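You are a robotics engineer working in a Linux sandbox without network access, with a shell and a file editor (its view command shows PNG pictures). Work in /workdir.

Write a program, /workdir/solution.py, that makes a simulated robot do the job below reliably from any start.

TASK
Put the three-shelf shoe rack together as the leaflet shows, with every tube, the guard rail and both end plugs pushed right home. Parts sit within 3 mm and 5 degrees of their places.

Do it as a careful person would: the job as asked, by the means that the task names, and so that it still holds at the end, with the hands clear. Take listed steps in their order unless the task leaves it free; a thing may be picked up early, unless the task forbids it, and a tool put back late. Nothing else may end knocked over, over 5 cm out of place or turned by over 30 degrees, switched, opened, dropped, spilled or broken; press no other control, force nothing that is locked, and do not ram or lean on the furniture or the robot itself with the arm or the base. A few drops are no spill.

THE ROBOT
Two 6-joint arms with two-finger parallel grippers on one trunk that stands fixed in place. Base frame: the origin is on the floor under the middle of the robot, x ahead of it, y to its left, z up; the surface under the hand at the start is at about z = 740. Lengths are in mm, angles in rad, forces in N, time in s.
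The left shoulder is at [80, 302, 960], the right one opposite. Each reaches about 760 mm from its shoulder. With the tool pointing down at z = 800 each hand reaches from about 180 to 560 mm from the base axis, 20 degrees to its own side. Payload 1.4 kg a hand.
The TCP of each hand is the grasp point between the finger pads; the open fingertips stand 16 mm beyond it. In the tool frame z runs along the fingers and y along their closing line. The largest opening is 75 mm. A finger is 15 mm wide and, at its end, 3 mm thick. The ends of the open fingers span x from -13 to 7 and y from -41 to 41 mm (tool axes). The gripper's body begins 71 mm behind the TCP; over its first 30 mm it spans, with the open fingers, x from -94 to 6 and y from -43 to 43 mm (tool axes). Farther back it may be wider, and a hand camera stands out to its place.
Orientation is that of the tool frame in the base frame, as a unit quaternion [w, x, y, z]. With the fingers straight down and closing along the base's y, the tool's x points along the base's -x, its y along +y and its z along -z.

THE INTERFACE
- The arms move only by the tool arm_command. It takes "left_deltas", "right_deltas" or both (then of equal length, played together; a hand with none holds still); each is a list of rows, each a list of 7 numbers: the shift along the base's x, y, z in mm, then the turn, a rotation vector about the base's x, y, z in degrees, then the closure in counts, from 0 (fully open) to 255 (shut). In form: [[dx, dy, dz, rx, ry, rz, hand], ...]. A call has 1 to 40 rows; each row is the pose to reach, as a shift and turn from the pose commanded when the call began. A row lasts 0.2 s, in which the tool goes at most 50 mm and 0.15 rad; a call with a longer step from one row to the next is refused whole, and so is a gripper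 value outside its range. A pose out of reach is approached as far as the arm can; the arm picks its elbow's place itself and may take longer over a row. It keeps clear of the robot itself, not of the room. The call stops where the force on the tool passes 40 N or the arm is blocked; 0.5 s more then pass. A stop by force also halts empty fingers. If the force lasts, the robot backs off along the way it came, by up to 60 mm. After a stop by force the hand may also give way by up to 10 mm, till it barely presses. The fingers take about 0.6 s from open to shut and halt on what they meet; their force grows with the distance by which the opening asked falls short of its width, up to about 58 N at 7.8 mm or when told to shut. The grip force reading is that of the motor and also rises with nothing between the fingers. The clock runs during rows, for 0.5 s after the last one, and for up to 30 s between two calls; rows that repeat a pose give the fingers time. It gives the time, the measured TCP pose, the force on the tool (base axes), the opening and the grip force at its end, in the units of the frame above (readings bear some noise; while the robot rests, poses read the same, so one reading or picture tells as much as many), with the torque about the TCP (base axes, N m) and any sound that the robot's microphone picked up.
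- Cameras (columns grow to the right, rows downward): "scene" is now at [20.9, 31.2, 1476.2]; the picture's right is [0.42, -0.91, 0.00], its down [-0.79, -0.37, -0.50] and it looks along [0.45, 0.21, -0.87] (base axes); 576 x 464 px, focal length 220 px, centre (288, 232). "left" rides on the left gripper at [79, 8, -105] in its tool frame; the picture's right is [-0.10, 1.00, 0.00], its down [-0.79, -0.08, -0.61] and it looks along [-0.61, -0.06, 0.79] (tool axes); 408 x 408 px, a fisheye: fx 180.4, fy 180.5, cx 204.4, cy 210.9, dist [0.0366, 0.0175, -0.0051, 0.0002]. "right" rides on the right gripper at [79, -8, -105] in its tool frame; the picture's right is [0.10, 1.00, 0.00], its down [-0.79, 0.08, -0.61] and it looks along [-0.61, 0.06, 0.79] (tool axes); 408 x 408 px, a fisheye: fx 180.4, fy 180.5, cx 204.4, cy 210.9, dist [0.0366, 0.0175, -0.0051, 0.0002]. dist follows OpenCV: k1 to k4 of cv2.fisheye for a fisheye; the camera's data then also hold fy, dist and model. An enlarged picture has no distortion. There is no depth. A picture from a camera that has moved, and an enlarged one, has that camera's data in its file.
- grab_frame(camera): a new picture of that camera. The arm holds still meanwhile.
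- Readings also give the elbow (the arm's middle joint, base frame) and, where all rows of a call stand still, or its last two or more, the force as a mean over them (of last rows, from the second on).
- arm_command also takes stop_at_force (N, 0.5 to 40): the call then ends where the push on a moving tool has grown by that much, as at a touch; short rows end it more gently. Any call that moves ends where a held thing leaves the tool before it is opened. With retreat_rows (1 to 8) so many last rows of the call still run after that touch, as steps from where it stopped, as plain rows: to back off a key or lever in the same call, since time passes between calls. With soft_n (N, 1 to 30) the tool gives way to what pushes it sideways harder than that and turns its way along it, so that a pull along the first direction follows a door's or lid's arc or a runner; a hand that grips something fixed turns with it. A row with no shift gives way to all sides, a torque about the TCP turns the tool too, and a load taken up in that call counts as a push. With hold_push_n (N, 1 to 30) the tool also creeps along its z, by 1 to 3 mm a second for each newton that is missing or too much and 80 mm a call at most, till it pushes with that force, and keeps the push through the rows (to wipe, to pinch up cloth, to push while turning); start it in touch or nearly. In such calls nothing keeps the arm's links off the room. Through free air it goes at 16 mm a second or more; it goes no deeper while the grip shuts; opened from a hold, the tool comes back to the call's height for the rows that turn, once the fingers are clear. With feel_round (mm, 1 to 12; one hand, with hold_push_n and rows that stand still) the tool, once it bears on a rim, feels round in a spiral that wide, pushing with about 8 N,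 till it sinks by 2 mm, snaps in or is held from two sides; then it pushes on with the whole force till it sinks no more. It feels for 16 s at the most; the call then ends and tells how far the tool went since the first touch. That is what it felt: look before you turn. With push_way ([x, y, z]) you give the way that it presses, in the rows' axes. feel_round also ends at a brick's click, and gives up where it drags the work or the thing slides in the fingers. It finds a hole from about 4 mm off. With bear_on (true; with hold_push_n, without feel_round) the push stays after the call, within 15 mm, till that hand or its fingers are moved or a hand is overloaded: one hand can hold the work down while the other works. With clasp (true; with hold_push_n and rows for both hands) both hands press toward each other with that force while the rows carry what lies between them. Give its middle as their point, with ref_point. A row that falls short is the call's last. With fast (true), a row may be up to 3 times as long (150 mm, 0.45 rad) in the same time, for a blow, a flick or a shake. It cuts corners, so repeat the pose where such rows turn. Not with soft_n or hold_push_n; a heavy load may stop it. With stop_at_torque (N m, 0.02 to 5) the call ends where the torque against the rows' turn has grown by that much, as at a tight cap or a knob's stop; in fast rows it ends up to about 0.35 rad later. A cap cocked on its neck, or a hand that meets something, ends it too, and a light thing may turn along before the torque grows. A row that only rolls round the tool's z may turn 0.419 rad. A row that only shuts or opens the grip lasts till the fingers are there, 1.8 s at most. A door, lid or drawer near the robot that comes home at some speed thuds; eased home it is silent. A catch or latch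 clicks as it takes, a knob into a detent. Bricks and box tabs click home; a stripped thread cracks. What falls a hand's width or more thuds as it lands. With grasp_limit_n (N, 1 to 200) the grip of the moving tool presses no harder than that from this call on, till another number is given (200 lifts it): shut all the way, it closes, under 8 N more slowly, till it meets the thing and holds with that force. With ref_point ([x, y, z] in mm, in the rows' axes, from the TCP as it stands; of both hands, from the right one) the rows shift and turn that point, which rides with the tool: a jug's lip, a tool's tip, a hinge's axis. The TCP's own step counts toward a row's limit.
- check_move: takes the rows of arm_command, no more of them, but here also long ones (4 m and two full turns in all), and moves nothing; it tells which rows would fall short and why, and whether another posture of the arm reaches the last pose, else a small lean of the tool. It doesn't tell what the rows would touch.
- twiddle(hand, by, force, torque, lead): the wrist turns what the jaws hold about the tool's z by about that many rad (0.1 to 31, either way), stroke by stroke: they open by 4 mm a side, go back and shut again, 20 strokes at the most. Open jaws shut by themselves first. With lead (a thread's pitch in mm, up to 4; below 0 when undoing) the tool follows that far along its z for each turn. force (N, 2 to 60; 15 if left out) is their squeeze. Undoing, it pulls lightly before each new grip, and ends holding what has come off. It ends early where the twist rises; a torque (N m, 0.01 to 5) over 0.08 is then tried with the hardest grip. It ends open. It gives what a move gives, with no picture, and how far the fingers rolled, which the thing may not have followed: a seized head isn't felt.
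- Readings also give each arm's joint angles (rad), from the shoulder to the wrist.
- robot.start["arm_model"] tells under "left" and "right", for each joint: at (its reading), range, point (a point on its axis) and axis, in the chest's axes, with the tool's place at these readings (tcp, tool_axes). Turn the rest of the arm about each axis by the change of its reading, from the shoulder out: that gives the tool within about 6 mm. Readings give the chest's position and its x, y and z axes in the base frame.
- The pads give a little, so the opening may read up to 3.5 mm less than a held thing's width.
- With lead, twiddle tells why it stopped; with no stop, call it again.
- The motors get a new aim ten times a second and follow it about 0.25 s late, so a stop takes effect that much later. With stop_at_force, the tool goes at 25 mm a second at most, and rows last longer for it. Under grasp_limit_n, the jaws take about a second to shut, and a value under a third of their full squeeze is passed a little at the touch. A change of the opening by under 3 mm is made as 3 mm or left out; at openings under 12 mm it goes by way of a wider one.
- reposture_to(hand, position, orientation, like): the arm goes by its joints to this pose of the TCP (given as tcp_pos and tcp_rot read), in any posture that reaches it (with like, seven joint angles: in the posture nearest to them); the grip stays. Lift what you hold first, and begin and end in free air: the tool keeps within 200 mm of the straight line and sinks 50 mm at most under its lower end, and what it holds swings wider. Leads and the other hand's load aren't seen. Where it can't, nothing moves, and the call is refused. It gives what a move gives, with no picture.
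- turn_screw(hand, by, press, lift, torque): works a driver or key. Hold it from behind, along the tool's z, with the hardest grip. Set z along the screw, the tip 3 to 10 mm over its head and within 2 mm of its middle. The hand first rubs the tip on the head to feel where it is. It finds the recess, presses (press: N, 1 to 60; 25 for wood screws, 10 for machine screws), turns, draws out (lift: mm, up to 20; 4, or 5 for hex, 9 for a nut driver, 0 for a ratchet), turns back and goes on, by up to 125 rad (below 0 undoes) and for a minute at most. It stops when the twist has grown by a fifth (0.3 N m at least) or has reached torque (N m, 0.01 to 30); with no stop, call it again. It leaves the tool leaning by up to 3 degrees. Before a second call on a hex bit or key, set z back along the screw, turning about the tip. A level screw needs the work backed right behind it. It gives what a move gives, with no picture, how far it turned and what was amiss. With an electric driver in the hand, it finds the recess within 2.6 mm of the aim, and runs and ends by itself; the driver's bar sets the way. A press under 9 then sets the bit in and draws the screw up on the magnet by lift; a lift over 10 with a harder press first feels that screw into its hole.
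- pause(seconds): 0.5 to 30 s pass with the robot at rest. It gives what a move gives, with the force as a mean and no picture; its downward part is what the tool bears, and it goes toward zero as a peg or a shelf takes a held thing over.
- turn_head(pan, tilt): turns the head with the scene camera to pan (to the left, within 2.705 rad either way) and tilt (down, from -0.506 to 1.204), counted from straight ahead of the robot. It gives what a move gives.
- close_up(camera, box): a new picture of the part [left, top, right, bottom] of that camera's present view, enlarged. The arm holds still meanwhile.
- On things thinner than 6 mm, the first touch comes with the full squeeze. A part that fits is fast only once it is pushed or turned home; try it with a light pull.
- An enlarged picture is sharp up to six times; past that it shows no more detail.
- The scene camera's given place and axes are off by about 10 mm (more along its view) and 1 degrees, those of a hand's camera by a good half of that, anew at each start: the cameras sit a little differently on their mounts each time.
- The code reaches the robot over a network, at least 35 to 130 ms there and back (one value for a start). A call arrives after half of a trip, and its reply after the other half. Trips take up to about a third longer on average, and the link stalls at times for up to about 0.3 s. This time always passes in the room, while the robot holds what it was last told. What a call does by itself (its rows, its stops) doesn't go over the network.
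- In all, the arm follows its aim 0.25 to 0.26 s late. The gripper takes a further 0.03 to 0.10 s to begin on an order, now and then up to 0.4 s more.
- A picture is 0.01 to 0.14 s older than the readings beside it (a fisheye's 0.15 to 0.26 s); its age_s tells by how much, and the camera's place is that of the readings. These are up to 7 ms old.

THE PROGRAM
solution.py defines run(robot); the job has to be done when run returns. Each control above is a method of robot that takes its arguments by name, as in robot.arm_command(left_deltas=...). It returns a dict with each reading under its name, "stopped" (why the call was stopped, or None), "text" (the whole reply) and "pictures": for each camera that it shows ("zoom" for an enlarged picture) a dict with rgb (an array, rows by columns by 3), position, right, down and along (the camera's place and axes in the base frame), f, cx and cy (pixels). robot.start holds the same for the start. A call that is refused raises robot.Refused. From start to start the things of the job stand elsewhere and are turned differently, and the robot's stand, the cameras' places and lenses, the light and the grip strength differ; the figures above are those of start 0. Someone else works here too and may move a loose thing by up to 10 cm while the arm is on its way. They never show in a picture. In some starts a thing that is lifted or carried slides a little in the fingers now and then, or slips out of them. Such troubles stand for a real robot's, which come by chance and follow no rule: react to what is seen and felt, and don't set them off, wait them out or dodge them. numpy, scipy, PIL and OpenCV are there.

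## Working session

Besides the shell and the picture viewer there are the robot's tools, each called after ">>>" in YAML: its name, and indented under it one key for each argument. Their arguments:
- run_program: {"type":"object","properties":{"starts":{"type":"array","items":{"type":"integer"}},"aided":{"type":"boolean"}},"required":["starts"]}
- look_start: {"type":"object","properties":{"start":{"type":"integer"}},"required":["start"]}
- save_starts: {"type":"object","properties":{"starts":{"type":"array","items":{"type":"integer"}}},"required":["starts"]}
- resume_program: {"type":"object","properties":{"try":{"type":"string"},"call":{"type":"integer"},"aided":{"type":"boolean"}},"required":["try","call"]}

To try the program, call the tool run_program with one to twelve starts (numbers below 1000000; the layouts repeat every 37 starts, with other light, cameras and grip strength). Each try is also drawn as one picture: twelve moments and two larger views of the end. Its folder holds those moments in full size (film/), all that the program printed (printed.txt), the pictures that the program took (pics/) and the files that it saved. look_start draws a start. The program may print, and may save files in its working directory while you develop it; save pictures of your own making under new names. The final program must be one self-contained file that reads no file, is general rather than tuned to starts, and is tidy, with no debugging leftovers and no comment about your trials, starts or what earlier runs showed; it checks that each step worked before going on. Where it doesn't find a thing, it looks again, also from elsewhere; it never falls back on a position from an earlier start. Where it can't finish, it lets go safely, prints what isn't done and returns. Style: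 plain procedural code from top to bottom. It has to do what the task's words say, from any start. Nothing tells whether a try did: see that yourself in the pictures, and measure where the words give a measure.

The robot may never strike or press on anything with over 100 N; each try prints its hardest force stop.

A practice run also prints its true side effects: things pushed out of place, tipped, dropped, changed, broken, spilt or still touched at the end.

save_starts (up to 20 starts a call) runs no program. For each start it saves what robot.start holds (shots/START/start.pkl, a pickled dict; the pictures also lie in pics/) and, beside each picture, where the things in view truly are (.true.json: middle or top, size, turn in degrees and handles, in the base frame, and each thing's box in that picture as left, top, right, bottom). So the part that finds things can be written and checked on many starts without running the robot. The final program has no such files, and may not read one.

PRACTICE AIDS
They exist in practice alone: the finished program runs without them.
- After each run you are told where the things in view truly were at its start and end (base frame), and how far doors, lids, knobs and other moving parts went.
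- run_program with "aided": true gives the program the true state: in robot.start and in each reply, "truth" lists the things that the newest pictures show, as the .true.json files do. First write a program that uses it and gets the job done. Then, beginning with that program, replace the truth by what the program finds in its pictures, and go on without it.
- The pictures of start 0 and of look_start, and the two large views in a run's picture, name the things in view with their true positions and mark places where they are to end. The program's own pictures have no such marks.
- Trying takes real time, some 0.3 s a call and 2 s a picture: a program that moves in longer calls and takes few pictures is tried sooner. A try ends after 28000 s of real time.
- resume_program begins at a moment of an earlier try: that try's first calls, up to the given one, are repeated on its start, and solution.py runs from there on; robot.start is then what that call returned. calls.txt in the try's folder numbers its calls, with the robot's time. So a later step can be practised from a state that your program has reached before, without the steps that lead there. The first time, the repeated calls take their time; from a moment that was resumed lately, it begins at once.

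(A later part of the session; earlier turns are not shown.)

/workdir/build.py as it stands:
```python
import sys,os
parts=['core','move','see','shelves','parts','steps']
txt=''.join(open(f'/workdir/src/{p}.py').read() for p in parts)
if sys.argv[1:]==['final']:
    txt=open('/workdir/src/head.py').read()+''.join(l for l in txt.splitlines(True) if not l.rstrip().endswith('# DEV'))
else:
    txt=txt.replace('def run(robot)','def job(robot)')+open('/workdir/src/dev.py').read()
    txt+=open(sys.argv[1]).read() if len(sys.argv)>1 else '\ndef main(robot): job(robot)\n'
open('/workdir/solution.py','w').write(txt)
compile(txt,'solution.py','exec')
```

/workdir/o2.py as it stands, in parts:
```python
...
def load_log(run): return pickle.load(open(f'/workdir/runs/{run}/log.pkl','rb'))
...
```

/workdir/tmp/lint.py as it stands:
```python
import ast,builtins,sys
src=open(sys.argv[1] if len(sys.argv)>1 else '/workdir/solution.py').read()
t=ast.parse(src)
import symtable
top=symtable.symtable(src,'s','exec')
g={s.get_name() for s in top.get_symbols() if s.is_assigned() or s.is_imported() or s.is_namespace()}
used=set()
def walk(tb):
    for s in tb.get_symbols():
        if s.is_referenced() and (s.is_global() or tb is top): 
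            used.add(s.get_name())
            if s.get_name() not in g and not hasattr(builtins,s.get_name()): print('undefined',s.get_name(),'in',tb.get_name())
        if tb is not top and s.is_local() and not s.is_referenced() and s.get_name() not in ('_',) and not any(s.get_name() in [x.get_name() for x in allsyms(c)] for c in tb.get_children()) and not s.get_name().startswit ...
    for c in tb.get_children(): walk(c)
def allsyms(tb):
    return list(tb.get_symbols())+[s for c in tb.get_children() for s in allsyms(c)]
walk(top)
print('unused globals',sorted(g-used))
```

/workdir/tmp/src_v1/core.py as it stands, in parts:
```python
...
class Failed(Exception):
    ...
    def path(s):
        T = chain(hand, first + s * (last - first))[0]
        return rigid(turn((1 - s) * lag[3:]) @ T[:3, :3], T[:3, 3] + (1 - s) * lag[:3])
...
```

View /workdir/runs/072_start469/film.png

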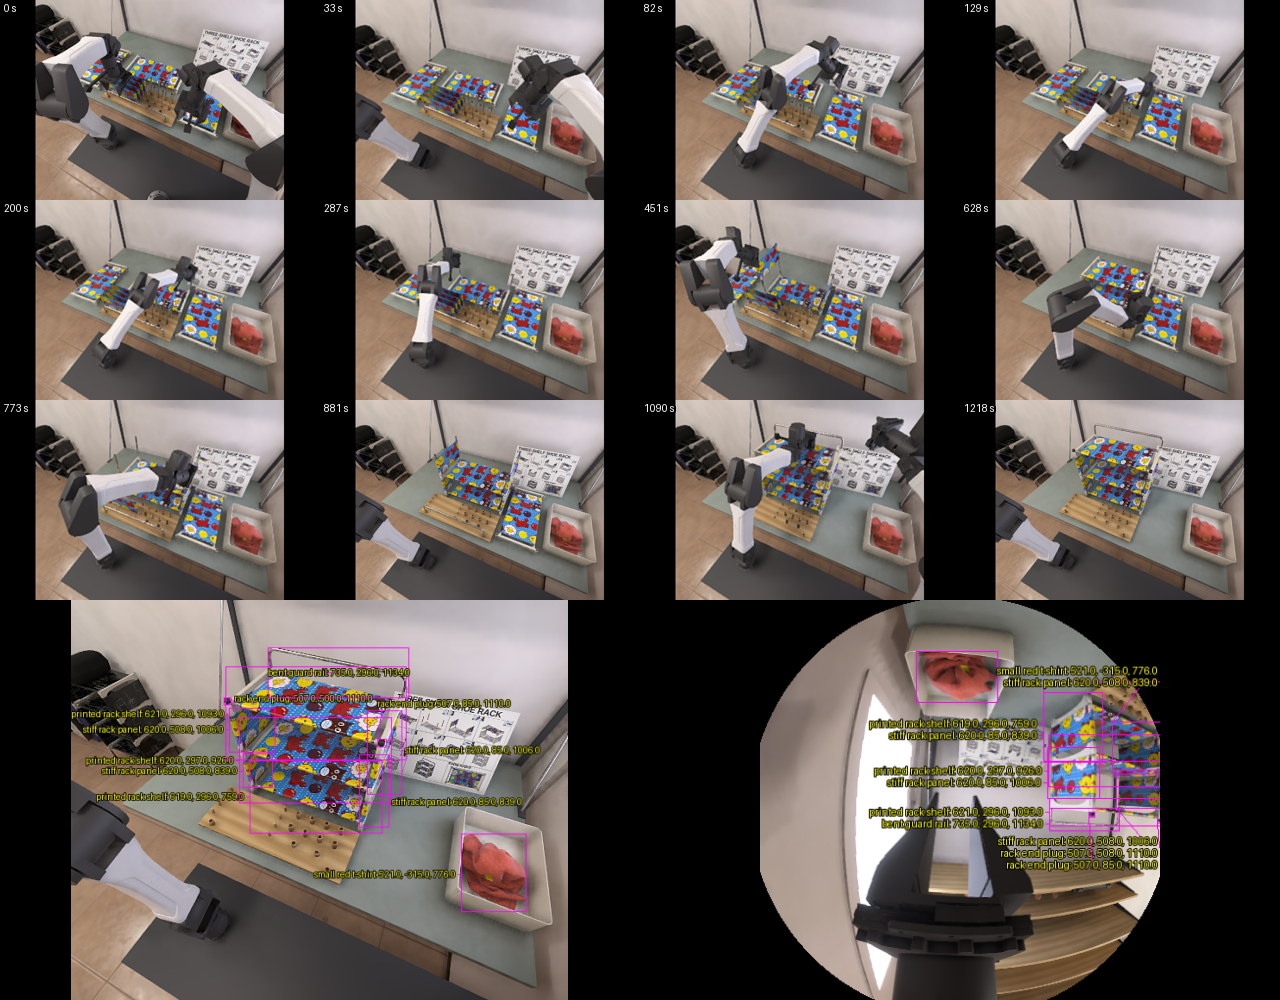

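```bash
cd /workdir && cat > tmp/k8.py <<'E'
exec(open('/workdir/o2.py').read())
for e in load_log('072_start469'):
    if 477<=e['n']<=484 and 'r' in e:
        r=e['r']; print(e['n'],r['t'],r['right_tcp_pos'],r['right_contact_force'],r['right_torque'],r['right_finger_gap'],r['right_grip_force'],r['stopped'],r.get('sound'))
E
python3 tmp/k8.py; cat > tmp/k9.py <<'E'
import sys,difflib
def L(r):
    rows=[l.split() for l in open(f'/workdir/runs/{r}/calls.txt') if l.split() and l.split()[0].isdigit()]
    t=[float(x[1]) for x in rows]
    return [(int(x[0]),x[3],round(t[k]-(t[k-1] if k else 0),1)) for k,x in enumerate(rows)]
a,b=L('066_start405'),L('067_start405')
def seg(c):
    out=[];cur=[]
    for n,name,dt in c:
        if name=='arm_command': cur.append((n,dt))
        elif cur: out.append(cur);cur=[]
    return out+[cur]
A,B=seg(a),seg(b)
print(len(a),len(b),len(A),len(B))
key=lambda s: str(min(len(s),9)//2)+'_'+str(int(sum(d for _,d in s)//6))
for tag,i1,i2,j1,j2 in difflib.SequenceMatcher(None,[key(s) for s in A],[key(s) for s in B],autojunk=False).get_opcodes():
    if tag!='equal':
        ta,tb=[sum(d for s in X for _,d in s) for X in (A[i1:i2],B[j1:j2])]
        if abs(ta-tb)>6: print(tag,A[i1][0][0] if i1<len(A) and A[i1] else None,[[d for _,d in s] for s in A[i1:i2]],'||',B[j1][0][0] if j1<len(B) and B[j1] else None,[[d for _,d in s] for s in B[j1:j2]])
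E
python3 tmp/k9.py; grep CHECK runs/067_start405/trace.txt
```

```text
477 862.7 [352.7, 15.3, 772.3] [0.2, -1.3, 0.9] [-0.04, 0.01, 0.0] 28.4 0.1 None None
478 864.1 [352.5, 15.3, 771.8] [-1.4, -0.8, 1.0] [-0.07, 0.01, 0.11] 12.0 54.7 None None
479 865.8 [354.6, 15.9, 775.7] [0.6, 1.1, -1.7] [0.08, 0.23, 0.01] 12.0 55.3 None None
480 868.2 [353.5, 14.1, 830.6] [0.7, -0.1, -2.4] [0.1, 0.24, 0.0] 12.0 54.9 None None
482 871.1 [349.7, 6.7, 886.8] [-0.3, -1.5, -3.3] [0.06, -0.03, 0.01] 0.0 39.3 stopped in row 5 (right hand): the held thing left the tool; the commanded pose is now the measured one None
483 872.5 [349.0, 7.0, 886.3] [0.2, 0.9, -0.2] [0.01, 0.02, 0.03] 30.0 0.1 None None
484 874.8 [348.1, -5.0, 933.2] [-1.7, -0.6, -1.6] [0.04, -0.01, 0.01] 30.0 0.0 None None
621 622 105 102
insert 85 [] || 83 [[1.6, 2.6, 1.1, 1.2, 1.4, 2.0, 2.6], [5.7], [2.3, 1.5, 1.6, 1.6, 1.6, 2.8, 1.1, 2.0, 1.2, 1.4, 2.0, 1.0, 4.4]]
delete 155 [[1.6, 2.6, 1.2, 1.6, 1.4, 1.9, 2.6], [4.8], [2.2, 1.6, 1.2, 2.6, 1.5, 2.0, 1.2, 1.4, 2.0, 5.9]] || 185 []
insert 221 [] || 219 [[2.4, 1.6, 2.2, 2.2], [8.6]]
replace 228 [[8.0], [2.1, 1.5, 2.6], [3.2]] || 235 [[1.6, 3.0]]
replace 277 [[1.7, 7.4], [2.0, 2.6, 1.6, 1.3, 2.0, 2.6]] || 274 [[2.6, 1.3, 2.0, 2.6]]
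replace 395 [[2.0, 1.5, 1.6, 2.4], [1.6, 3.2]] || 391 [[2.0, 1.6, 2.6], [3.2], [3.2, 1.4, 2.0, 9.0, 0.8], [1.0, 10.2], [2.4, 1.6, 1.5, 1.4, 2.2, 2.6], [11.0, 1.8], [2.0, 1.6, 1.6, 1.5, 1.6, 2.6], [3.2]]
delete 423 [[10.9, 1.8], [2.2, 1.6, 1.6, 1.2, 2.4], [3.2], [3.2, 1.4, 2.0, 6.0], [3.3, 5.7], [2.1, 1.5, 1.6, 2.4, 4.2, 2.4, 5.6]] || 448 []
replace 457 [[2.8, 1.3, 1.6, 2.4]] || 451 [[2.0, 1.6, 2.3, 1.6, 1.6, 1.4, 1.6, 2.3]]
[65 96s] CHECK ready at call 65 real 110
[79 121s] CHECK base_shelf at call 79 real 135
[181 287s] CHECK lower_tubes at call 181 real 311
[243 400s] CHECK lower_panels at call 243 real 416
[270 455s] CHECK middle_shelf at call 270 real 466
[372 634s] CHECK upper_tubes at call 372 real 647
[436 760s] CHECK upper_panels at call 436 real 794
[487 903s] CHECK top_shelf at call 487 real 933
[561 1049s] CHECK guard_rail at call 561 real 1062
[622 1162s] CHECK end_plugs at call 622 real 1186
```

```bash
cd /workdir && cat >> tmp/k9.py <<'E'
for X,lo,hi in ((A,430,570),(B,430,570)):
    print()
    for s in X:
        if s and lo<=s[0][0]<=hi: print(s[0][0],[d for _,d in s],end='; ')
E
python3 tmp/k9.py | tail -2; awk -F'[][ ]' '$2>=436 && $2<=470' runs/067_start405/trace.txt | cut -c1-200 | head -30
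```

```text
434 [3.2]; 436 [3.2, 1.4, 2.0, 6.0]; 443 [3.3, 5.7]; 446 [2.1, 1.5, 1.6, 2.4, 4.2, 2.4, 5.6]; 454 [20.9, 5.4]; 457 [2.8, 1.3, 1.6, 2.4]; 462 [9.9, 5.4, 0.9]; 466 [9.5, 1.4, 1.6, 2.4, 1.3, 1.4, 2.2, 4.8]; 475 [10.0, 4.5]; 478 [2.5]; 480 [1.6]; 482 [1.9]; 484 [1.6]; 486 [3.1, 2.6]; 489 [2.3, 2.4, 5.6]; 494 [1.6, 8.0, 1.6, 2.3, 1.2, 1.2, 1.6, 2.1, 1.2, 1.2, 1.2, 1.2, 1.1, 1.2, 1.2, 1.2, 2.3, 1.2, 2.2, 8.0]; 516 [1.3, 7.2]; 520 [1.6, 2.2, 1.6, 1.3, 2.6, 3.2]; 528 [2.2, 6.0, 1.0]; 533 [9.1, 4.0, 1.5, 1.6, 2.6, 1.4, 1.3, 2.2, 5.2]; 543 [9.2, 2.2]; 547 [2.0]; 550 [1.6]; 553 [3.3, 2.1, 3.4, 1.2, 1.4, 2.0, 8.4]; 568 [1.1, 8.7, 0.8]; 
431 [3.2, 1.4, 2.0, 6.2]; 438 [3.1, 5.8]; 441 [2.0, 1.6, 2.3, 4.0, 2.4, 5.6]; 448 [18.8, 5.6]; 451 [2.0, 1.6, 2.3, 1.6, 1.6, 1.4, 1.6, 2.3]; 460 [10.0, 4.3, 1.0]; 464 [9.5, 1.4, 2.4, 1.5, 1.6, 1.4, 1.4, 2.2, 4.8]; 474 [10.0, 4.5]; 477 [2.6]; 479 [2.0]; 481 [3.2, 2.6]; 484 [2.1, 2.4, 5.6]; 489 [1.6, 8.0, 1.6, 2.1, 1.4, 2.2, 1.1, 1.2, 1.2, 1.2, 1.2, 1.1, 1.2, 1.2, 2.6, 1.5, 2.2, 8.1]; 509 [1.4, 7.4]; 513 [1.6, 2.2, 1.6, 1.5, 1.4, 2.6, 3.4]; 522 [2.3, 6.0, 1.1]; 527 [9.0, 4.0, 1.5, 1.6, 2.6, 1.6, 1.6, 1.3, 1.4, 2.2, 5.2]; 539 [9.2, 2.1]; 543 [2.0]; 546 [1.6]; 549 [1.6]; 552 [3.4, 2.4, 3.3, 1.2, 1.4, 2.0, 8.4]; 567 [1.2, 8.7, 1.0]; [436 760s]   rims [1.   0.83]
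[436 760s] wall scene end 3.7 s0|scene sides 1.3 s6 turn [ 0.05 -0.03 -0.23] moved [ 0.09 -0.    0.24] sd [0.7 0.7 0.8] moved [ 0.07 -0.9   0.34] sd [0.7 2.4 1.2]
[436 760s] CHECK upper_panels at call 436 real 794
[437 760s] see_shelf 120 [411.03 -63.86 778.     0.     0.     0.78]
[437 760s] push shelf 35 [-0.34  0.17 -0.93] 0.80
[440 769s] see_shelf 32 [410.98 -63.86 778.     0.     0.     0.8 ]
[443 775s]   in slot [-0.76  0.16  0.3 ]
[447 787s] see_shelf 120 [446.07 -64.44 778.     0.     0.     1.18]
[447 787s] meeting [-211.4   70.    -7. ] [-211.4  -70.    -7. ] [300.  20. 940.] -100.00 0.68
[450 812s] see_shelf 56 [446.   -64.39 778.     0.     0.     1.16]
[459 826s] see_shelf 61 [448.99 -64.13 838.36   0.11   0.27   1.19]
[459 826s] held shelf [ 2.1   0.17 -1.23  0.07  0.52 -0.03]
[459 826s]   tight route [0, 0, 0, 0] 27 94 1087 [22.81 25.63]
[461 840s]   missed by right [-3.95 -0.92 -1.04] [-0.03  0.3  -0.09]
[463 842s] see_shelf 58 [ 329.03 -198.09  945.31   -0.4     0.04  -99.86]
[463 842s] held shelf [-3.33  0.15 -1.43 -0.04 -0.15  0.21]
[468 858s] taking [-0.27 -0.04  0.08]
```

```bash
cd /workdir && cat > tmp/k10.py <<'E'
exec(open('/workdir/o2.py').read())
out=[]
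for d in sorted(glob.glob('/workdir/runs/06[3457]_*')+glob.glob('/workdir/runs/072_*')):
    if not os.path.exists(d+'/log.pkl'): continue
    run=os.path.basename(d)
    tr=[(int(l.split()[0][1:]),l.strip()) for l in open(d+'/trace.txt') if l.startswith('[') and l[1].isdigit()]
    for e in load_log(run):
        if 'r' in e and e['rows']:
            h=list(e['rows'])[0].split('_')[0]
            F=np.linalg.norm(e['r'][h+'_contact_force'])
            if F>19 or e['r']['stopped']: out.append((round(F),run,int(run.split('start')[1])%37,e['n'],h,e['r'][h+'_contact_force'],e['r'][h+'_tcp_pos'],[l for n,l in tr if n>=e['n']][0][:60], e['r']['stopped']))
for o in sorted(out,key=lambda o:-o[0])[:28]: print(*o)
print(len(out))
E
python3 tmp/k10.py; ls runs/066_start405/film; grep -l "! arm_command stopped" runs/0[56]*/trace.txt | head
```

```text
4 072_start469 25 482 right [-0.3, -1.5, -3.3] [349.7, 6.7, 886.8] [482 871s]   ! arm_command stopped in row 5 (right hand): th stopped in row 5 (right hand): the held thing left the tool; the commanded pose is now the measured one
1
00_0s.png
01_33s.png
02_87s.png
03_124s.png
04_180s.png
05_255s.png
06_406s.png
07_559s.png
08_683s.png
09_824s.png
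10_1020s.png
11_1170s.png
runs/053_start20/trace.txt
runs/058_start72/trace.txt
runs/060_start201/trace.txt
```

```bash
cd /workdir && sed -i 's/F>19/F>11/' tmp/k10.py && python3 tmp/k10.py | cut -c1-190; grep -h -B3 -A2 "! arm_command stopped" runs/053_start20/trace.txt runs/058_start72/trace.txt runs/060_start201/trace.txt | cut -c1-250; grep -n "press(\|bear_down(" src/steps.py
```

```text
13 072_start471 27 509 left [-11.2, 2.0, -5.9] [727.2, 245.5, 1211.1] [510 969s] watch [ 626.27  -42.51 1297.74] [0.64 0.76 0.09]  None
12 065_start389 19 285 left [11.0, -2.4, 3.0] [683.5, 85.0, 1080.1] [290 526s] insert [-0.21 -0.56  0.83] [  0.06  -0.07 -12.4 ] None
12 065_start390 20 471 right [-7.0, -5.1, -7.7] [474.1, -0.6, 1134.4] [474 867s] see_shelf 50 [ 346.17 -211.29  926.51   -0.41     None
12 065_start390 20 486 left [-6.3, -5.1, -8.4] [520.2, 457.5, 1152.0] [487 906s]   missed by left [ 1.25 -2.9   2.66] [-1.16 -0.03 None
12 065_start395 25 263 left [-7.9, -4.4, -7.3] [526.3, 506.8, 1071.3] [264 461s]   missed by left [-5.17  0.08  1.27] [-0.03  0.26 None
12 065_start398 28 74 left [9.9, 4.6, -3.7] [616.9, 552.8, 776.5] [80 131s] see_shelf 88 [566.49 300.   778.    -0.    -0.   - None
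11 063_start299 3 438 right [-7.1, -6.1, -5.8] [424.3, 7.5, 1001.6] [441 826s] see_shelf 51 [ 331.42 -197.5   926.82   -0.46     None
11 064_start379 9 253 left [-7.4, -4.3, -7.3] [463.8, 494.8, 1072.7] [255 448s] see_shelf 98 [557.46 299.5  990.84  -0.93   2.19  None
11 065_start387 17 116 left [-10.7, 2.7, -2.3] [693.3, 89.3, 895.3] [118 198s] plan tube 0 2 (32, 60, 0) 0.91 None
4 072_start469 25 482 right [-0.3, -1.5, -3.3] [349.7, 6.7, 886.8] [482 871s]   ! arm_command stopped in row 5 (right hand): th stopped in row 5 (right hand): the held thing left the tool; t
10
[60 109s] right off [-0.17  0.21 -0.22  0.5  -0.53  1.03] mount [-0.38 -2.37  8.24] [-0.34 -0.43 -0.24] foot [ 0.55 -4.08 -0.96] [-0.25 -0.3  -0.16]
[63 120s]   missed by right [15.87 23.24 40.57] [ 5.91 -4.02 -0.09]
[64 122s]   missed by right [14.63 23.35 37.62] [ 5.08 -3.36  0.73]
[65 124s]   ! arm_command stopped in row 5 (right hand): the force on the tool passed its limit at 44 N (the readings are from after the stop); the commanded pose is now the measured one ['stopped in row 5 (right hand): the force on the tool passed i
[65 124s]   missed by right [19.56 29.53 49.57] [ 7.29 -4.04  1.32]
[66 126s]   missed by right [1.45 4.64 1.1 ] [ 0.04 -0.5  -0.63]
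--
[536 1058s] plug scene sides 2.0 s0|scene end 3.0 s0 turn [-0. -0. -0.] moved [-0.75  0.2  -0.  ] sd [0.3 0.2 0. ]
[536 1058s] plan plug 51 0.92
[539 1070s] there left sides 2.8 s0|left end 3.3 s0 turn [-0. -0.  0.] moved [-0.16 -1.11  0.03] sd [0.7 1.6 1.1]
[544 1078s]   ! arm_command stopped in row 1 (left hand): the force on the tool passed its limit at 40 N (the readings are from after the stop); the commanded pose is now the measured one ['stopped in row 1 (left hand): the force on the tool passed i
[548 1087s] held plug sight 0.76 [0.11 0.39 0.  ]|left tip 1.00 [-0.55 -0.77] s1|left end 2.7 s0|scene tip 0.98 [-0.15  0.08] s0 turn [-1.05 -0.44 -0.01] moved [ 0.11 -0.81  0.35] sd [0.6 0.5 0.6]
[550 1092s] insert [-0.62 -0.47 -1.96] [  0.81  -1.18 -14.28]
--
[251 448s] see_shelf 90 [471.84 774.34 778.    -0.    -0.    -3.56]
[260 463s] see_shelf 93 [470.14 773.18 835.39   0.16   0.51  -3.55]
[260 463s] held shelf [-0.89 -0.68 -2.91 -0.12  0.64 -0.27]
[261 466s]   ! arm_command stopped in row 6 (left hand): the held thing left the tool; the commanded pose is now the measured one ['stopped in row 6 (left hand): the held thing left the tool; the commanded pose is now the measured one']
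[261 466s] MISHAP a part slipped out of the left hand
[265 473s] see_shelf 101 [539.59 308.93 778.    -0.     0.   -90.58]
--
[281 473s] see_shelf 92 [464.18 771.65 778.    -0.    -0.    -3.97]
[281 473s] shelf grip [-211.4   -30.     -7.     -1.83    1.83    0.65] 51.00 0.96
[284 484s] see_shelf 85 [464.18 771.64 778.    -0.    -0.    -3.96]
[291 497s]   ! arm_command stopped in row 6 (left hand): the held thing left the tool; the commanded pose is now the measured one ['stopped in row 6 (left hand): the held thing left the tool; the commanded pose is now the measured one']
[291 497s] MISHAP a part slipped out of the left hand
[295 505s] see_shelf 101 [539.59 308.94 778.    -0.     0.   -90.58]
266:    press('left', -force * UP, FINGER_CORNER)
547:            bear_down('left', 12)
1170:                press('left', -force * UP, hold=2)
1298:    press('left', -force * UP, hold=2)
```

```bash
cd /workdir && python3 - <<'E'
exec(open('/workdir/o2.py').read())
for e in load_log('053_start20'):
    if 538<=e['n']<=547 and 'r' in e:
        r=e['r']; print(e['n'],r['t'],r['left_tcp_pos'],r['left_contact_force'],r['left_finger_gap'],r['left_grip_force'],np.round(list(e['rows'].values())[0],1) if e['rows'] else None,r['stopped'])
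E
cat >> tmp/k9.py <<'E'
for X,lo,hi in ((A,566,670),(B,566,670)):
    print()
    for s in X:
        if s and lo<=s[0][0]<=hi: print(s[0][0],[d for _,d in s],end='; ')
E
python3 tmp/k9.py | tail -2; sed -n '/^def take_plug/,/^def clear_hands/p' src/steps.py
```

```text
568 [1.1, 8.7, 0.8]; 572 [2.2, 0.9, 2.2, 6.1]; 579 [1.6, 1.6, 2.9, 1.2, 1.4, 2.1, 1.4, 1.6, 2.6, 3.6, 1.9, 8.7, 0.8]; 595 [1.3, 7.8]; 598 [1.6, 2.2, 1.5, 2.2, 1.4, 2.2, 7.0]; 608 [1.6, 1.6, 3.0, 1.1, 1.4, 2.2, 1.4, 2.0, 2.5, 3.6, 2.0, 5.4]; 
567 [1.2, 8.7, 1.0]; 571 [2.2, 1.6, 1.2, 1.4, 2.1, 6.1]; 580 [1.6, 1.2, 2.9, 1.2, 1.4, 2.2, 1.3, 1.6, 2.6, 3.5, 2.0, 8.7, 0.8]; 596 [1.4, 7.8]; 599 [1.6, 1.2, 2.2, 1.2, 1.6, 1.3, 2.2, 7.0]; 610 [1.6, 3.2, 1.1, 1.4, 2.0, 1.3, 2.0, 2.6, 3.6, 2.0, 5.4]; def take_plug(mouth):
    if not S['plugs']:
        raise Failed('a plug is not to be found')
    n = int(np.argmin([misses_at(T) for T in S['plugs']]))
    T = see_standing_plug(S['plugs'][n])
    G = plan_plug(T, mouth)
    grip('left', T, G, shift(z=30) @ G, 28, PLUG_WIDTH, lambda: plug_is_there(T))
    del S['plugs'][n]
    take_up('left', T, PLUG_LOAD)
    line('left', shift(z=30) @ where('left'), 8)


def plug_height(mouth):
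    """How far the plug in a socket is above its seat, or None if none shows there."""
    T = shift(*mouth + PLUG_HEAD * UP)
    picture = close_view('scene', [mouth, T[:3, 3]], 22)
    belief = dict(T=T, cov=spread([0.7, 0.7, 4], 0.01))
    seen = see_plug(belief, picture, list(S['boxes']))
    spots = mouth + np.multiply.outer([[3, 5, 7, 9], [-14, -18, -22, -26]], UP)
    head, sleeve = sample(picture, put(picture['from'], spots))[0].max(2)
    note('  dark', head, sleeve)  # DEV
    told('cap', belief, T)  # DEV
    return belief['T'][2, 3] - T[2, 3] if seen and np.median(head) < 0.6 * np.median(sleeve) else None


def place_plug(end):
    k = end_sockets(2, end)[0]
    if not S['left']['held']:
        take_plug(socket(2, k))
    place, _ = plug_seating(socket(2, k), np.degrees(np.arcsin(-S['left']['held']['pose'][2, 2])), -99)
    travel('left', shift(z=PLUG_STEM + 14) @ place)
    check_rack()
    insert_plug(socket(2, k))
    line('left', shift(z=0.5) @ where('left'), 5, touch=True)
    let_go('left', 28)
    line('left', shift(z=25) @ place, 8)
    height = 0
    for force in (10, 15, 22):
        press_on([socket(2, k) + (PLUG_HEAD + height) * UP], force)
        park('left')
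        see_rack()
        height = plug_height(socket(2, k))
        if height is None:
            break
        if height < 2:
            return S['caps'].append(end)
    raise Failed('a plug does not sit in its socket')


def place_plugs():
    S['plugs'] = search_board(find_plugs, 2 - len(S['caps']) - in_hand(PLUG_LOAD))
    for end in ends_from_right(2):
        if end not in S['caps']:
            place_plug(end)


# ---------------------------------------------------------------- the whole job

def clear_hands():
```

```bash
cd /workdir && python3 build.py final && awk 'length>120' solution.py; python3 tmp/lint2.py; python3 tmp/lint.py | grep -v "unused local"; wc -l solution.py; sed -n '/^def see_rail(/,/^def see_standing_rail/p;/^def guard_heights/,/^# -* the plugs/p' solution.py
```

```text
returns unused ['bring_panel_to', 'carry_out', 'draw_rail_out', 'find_panels', 'find_plugs', 'find_rails', 'find_tubes', 'grip', 'hand_over', 'place_plug', 'push_shelf_out', 'put_down', 'see_far_sleeve', 'see_plug_tip', 'slide_board', 'take_shelf', 'watch_from_right']
never given route ['room']
never given search_print ['reach']
never given rod_sides ['slack']
unused globals ['run']
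2845 solution.py
def see_rail(belief, standing, skip):
    """Work the rail's bar and legs into a belief, and their tips unless it stands. Gives each seen leg's picture."""
    pictures = [None, None]
    for n in (1, 0):
        tip, top = RAIL_TIPS[n], RAIL_TIPS[n] * [1, 1, 0]
        picture = close_view('scene', put(belief['T'], [top, tip - 15 * UP, 0.5 * top]), 25)
        see_sides(belief, picture, 0.45 * top, 0.85 * top, TUBE_RADIUS, skip)
        if see_sides(belief, picture, top - 30 * UP, tip + (22 if standing else 2) * UP, TUBE_RADIUS, skip):
            pictures[n] = picture
            if not standing:
                see_end(belief, picture, tip, -UP, TUBE_RADIUS, skip, plain=True)
    return pictures


def see_offered_rail(hand):
    belief = held_belief(hand, 2.5, [1.5, 3.5, 1.5])
    see_rail(belief, False, named('rack'))
    seen_held(hand, belief['T'])


def watch_from_right(point):
    """Bring the right hand's camera to where it looks down on a point of the rack from the right."""
    options = [(abs(heading - 65) / 100 + abs(yaw + 15) / 300,
                tool(point - 330 * tool(point, heading, 34)[:3, 2], heading + yaw, -5, -90)
                @ shift(*-S['right']['mount'][:3, 3])) for heading in (45, 55, 65) for yaw in (-30, -15, 0)]

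    def rate(G, least):
        return min(ease('right', [G], S['right']['gap'], least=least), in_sight('right', G, point, named('rack')))

    G, _ = easiest(options, rate, -99)
    travel('right', G)


def see_rail_over(mouths):
    """Measure the held rail against its sockets, and bring their places up to date.

    The scene camera hardly tells how far off the right leg is, so the right hand's camera sees it from the side.
    """
    belief, skip = held_belief('left', 4, 1.5), named('rack')
    for mouth, picture in zip(mouths, see_rail(belief, False, skip)):
        if picture:
            seen, score = find_ring(picture, picture['from'], mouth, 5, *SOCKET_MOUTH[:3])
            mouth[:] = seen if score > SOCKET_MOUTH[3] else mouth
    side = close_view('right', [mouths[0], mouths[0] + 55 * UP], 30)
    seen, score = find_ring(side, side['from'], mouths[0], 20, *SOCKET_MOUTH[:3]) if side else (None, 0)
    if score > 0.45:
        side['from'] = side['from'] @ shift(*seen - mouths[0])
        belief['cov'] = 3 * belief['cov']
        see_sides(belief, side, RAIL_TIPS[0] + 40 * UP, RAIL_TIPS[0] + 2 * UP, TUBE_RADIUS, skip)
    seen_held('left', belief['T'])


def far_sockets():
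    return np.array([socket(2, end_sockets(2, end)[1]) for end in ends_from_right(2)])


def rail_seat(mouths):
    return flat(*mouths.mean(0) + (RAIL_HEIGHT - SOCKET_DEPTH) * UP, np.arctan2(*(mouths[1] - mouths[0])[1::-1]))


def least_leg_depth(mouths):
    return (mouths - put(held_at('left'), RAIL_TIPS))[:, 2].min()


def insert_rail():
    """Bring both legs of the held rail into the far sockets and push it down.

    Once in, it is not lifted again: it would take the shelf along.
    """
    mouths, taken = far_sockets(), S['left']['held']
    for _ in range(4):
        for _ in range(5):
            S['left']['held'] = taken
            see_rail_over(mouths)
            seat = rail_seat(mouths)
            above = shift(z=SOCKET_DEPTH + 8) @ seat
            misses = put(held_at('left'), RAIL_TIPS) - put(above, RAIL_TIPS)
            if np.abs(misses[:, :2]).max() < 1.5 and np.abs(misses[:, 2]).max() < 3.5:
                break
            close_in(above, misses)
        line('left', tool_for('left', shift(z=4) @ seat), 2.5, touch=True)
        if least_leg_depth(mouths) > 3:
            line('left', tool_for('left', shift(z=-8) @ seat), 4, touch=True)
            for force in (5, 9, 13):
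                press('left', -force * UP, hold=2)
                if least_leg_depth(mouths) > 13:
                    break
            return
        line('left', tool_for('left', shift(z=6) @ above), 5)
    raise Failed('the rail does not go into its sockets')


def see_standing_rail(*doubt):
def guard_heights():
    """How far the bar of the rail on the rack is above its seat, at either end."""
    seat, heights = rail_seat(far_sockets()), []
    for top in RAIL_TIPS * [1, 1, 0]:
        belief = dict(T=seat, cov=spread([0.1, 0.5, 6], [1, 1, 0.1]))
        picture = close_view('scene', put(seat, [top, 0.45 * top]), 30)
        if not see_sides(belief, picture, 0.45 * top, 0.85 * top, TUBE_RADIUS, list(S['boxes']), 0.5):
            S['guard'] = None
            raise Failed('the rail does not stand on the rack')
        heights.append(put(belief['T'], 0.65 * top)[2] - seat[2, 3])
    return np.array(heights)


def leave_rail():
    line('left', shift(z=0.5) @ where('left'), 5, touch=True)
    let_go('left', 26)
    back_off('left')


def press_rail(heights, force):
    """Grip the bar of the rail on the rack near its higher end and push it down."""
    T, high = shift(z=heights.mean()) @ S['guard'], RAIL_TIPS[heights.argmax(), 0]
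    options = [(abs(share - 0.5) + abs(pitch - 10) / 300, T @ tool([share * high, 0, 0], -90, pitch, 90))
               for share in (0.5, 0.25, 0) for pitch in (5, 10, 15)]
    G, _ = easiest(options, lambda G, least: ease('left', [G, G @ shift(z=-45)], 34, skip=['rail'], least=least))
    grip('left', T, G, G @ shift(z=-45), 34, TUBE_WIDTH, lambda: True)
    press('left', -force * UP, hold=2)
    leave_rail()


def place_rail():
    see_rack()
    if S['guard'] is None:
        seat = rail_seat(far_sockets())
        hover = shift(z=SOCKET_DEPTH + 16) @ seat
        if not S['left']['held']:
            take_rail(hover, seat)
            check_rack()
        travel('left', tool_for('left', hover), 25)
        watch_from_right(far_sockets()[0])
        insert_rail()
        S['guard'] = seat
        leave_rail()
        map_things()
        park('right')
    for force in (9, 12, 15, 15):
        park('left')
        see_rack()
        heights = guard_heights()
        if heights.max() < 2:
            return
        press_rail(heights, force)
    raise Failed('the rail does not go right down')


# ---------------------------------------------------------------- the plugs
```

```bash
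cd /workdir && cp solution.py tmp/final_073.py && rm -rf src_072 && cp -r src src_072 && grep -n "DEV\|truth\|open(\|pickle\|note(" solution.py | head; head -30 solution.py
```

```text
"""Put a three-shelf shoe rack together in the order of its leaflet.

The scene camera finds the parts, and each arm learns from its own camera where
its hand truly is. The left hand builds the rack on the middle shelf; the right
one passes it what lies beyond its reach. Every part is measured in the fingers
before it is fitted, and looked at again once the hand is clear.
"""
import itertools

import cv2
import numpy as np
from scipy.sparse.csgraph import dijkstra
from scipy.spatial.distance import cdist
from scipy.spatial.transform import Rotation

# Lengths are in mm. Poses are 4x4 matrices in the table frame, which is the
# base frame as the scene camera sees it, levelled on the shelves.
JOINTS = [0, 1, 3, 4, 5, 6]
UP = np.array([0.0, 0.0, 1.0])
FULL_OPEN = 75.0
OTHER = dict(left='right', right='left')

S = {}


class Failed(Exception):
    """Something did not go as planned."""


# ---------------------------------------------------------------- geometry
```

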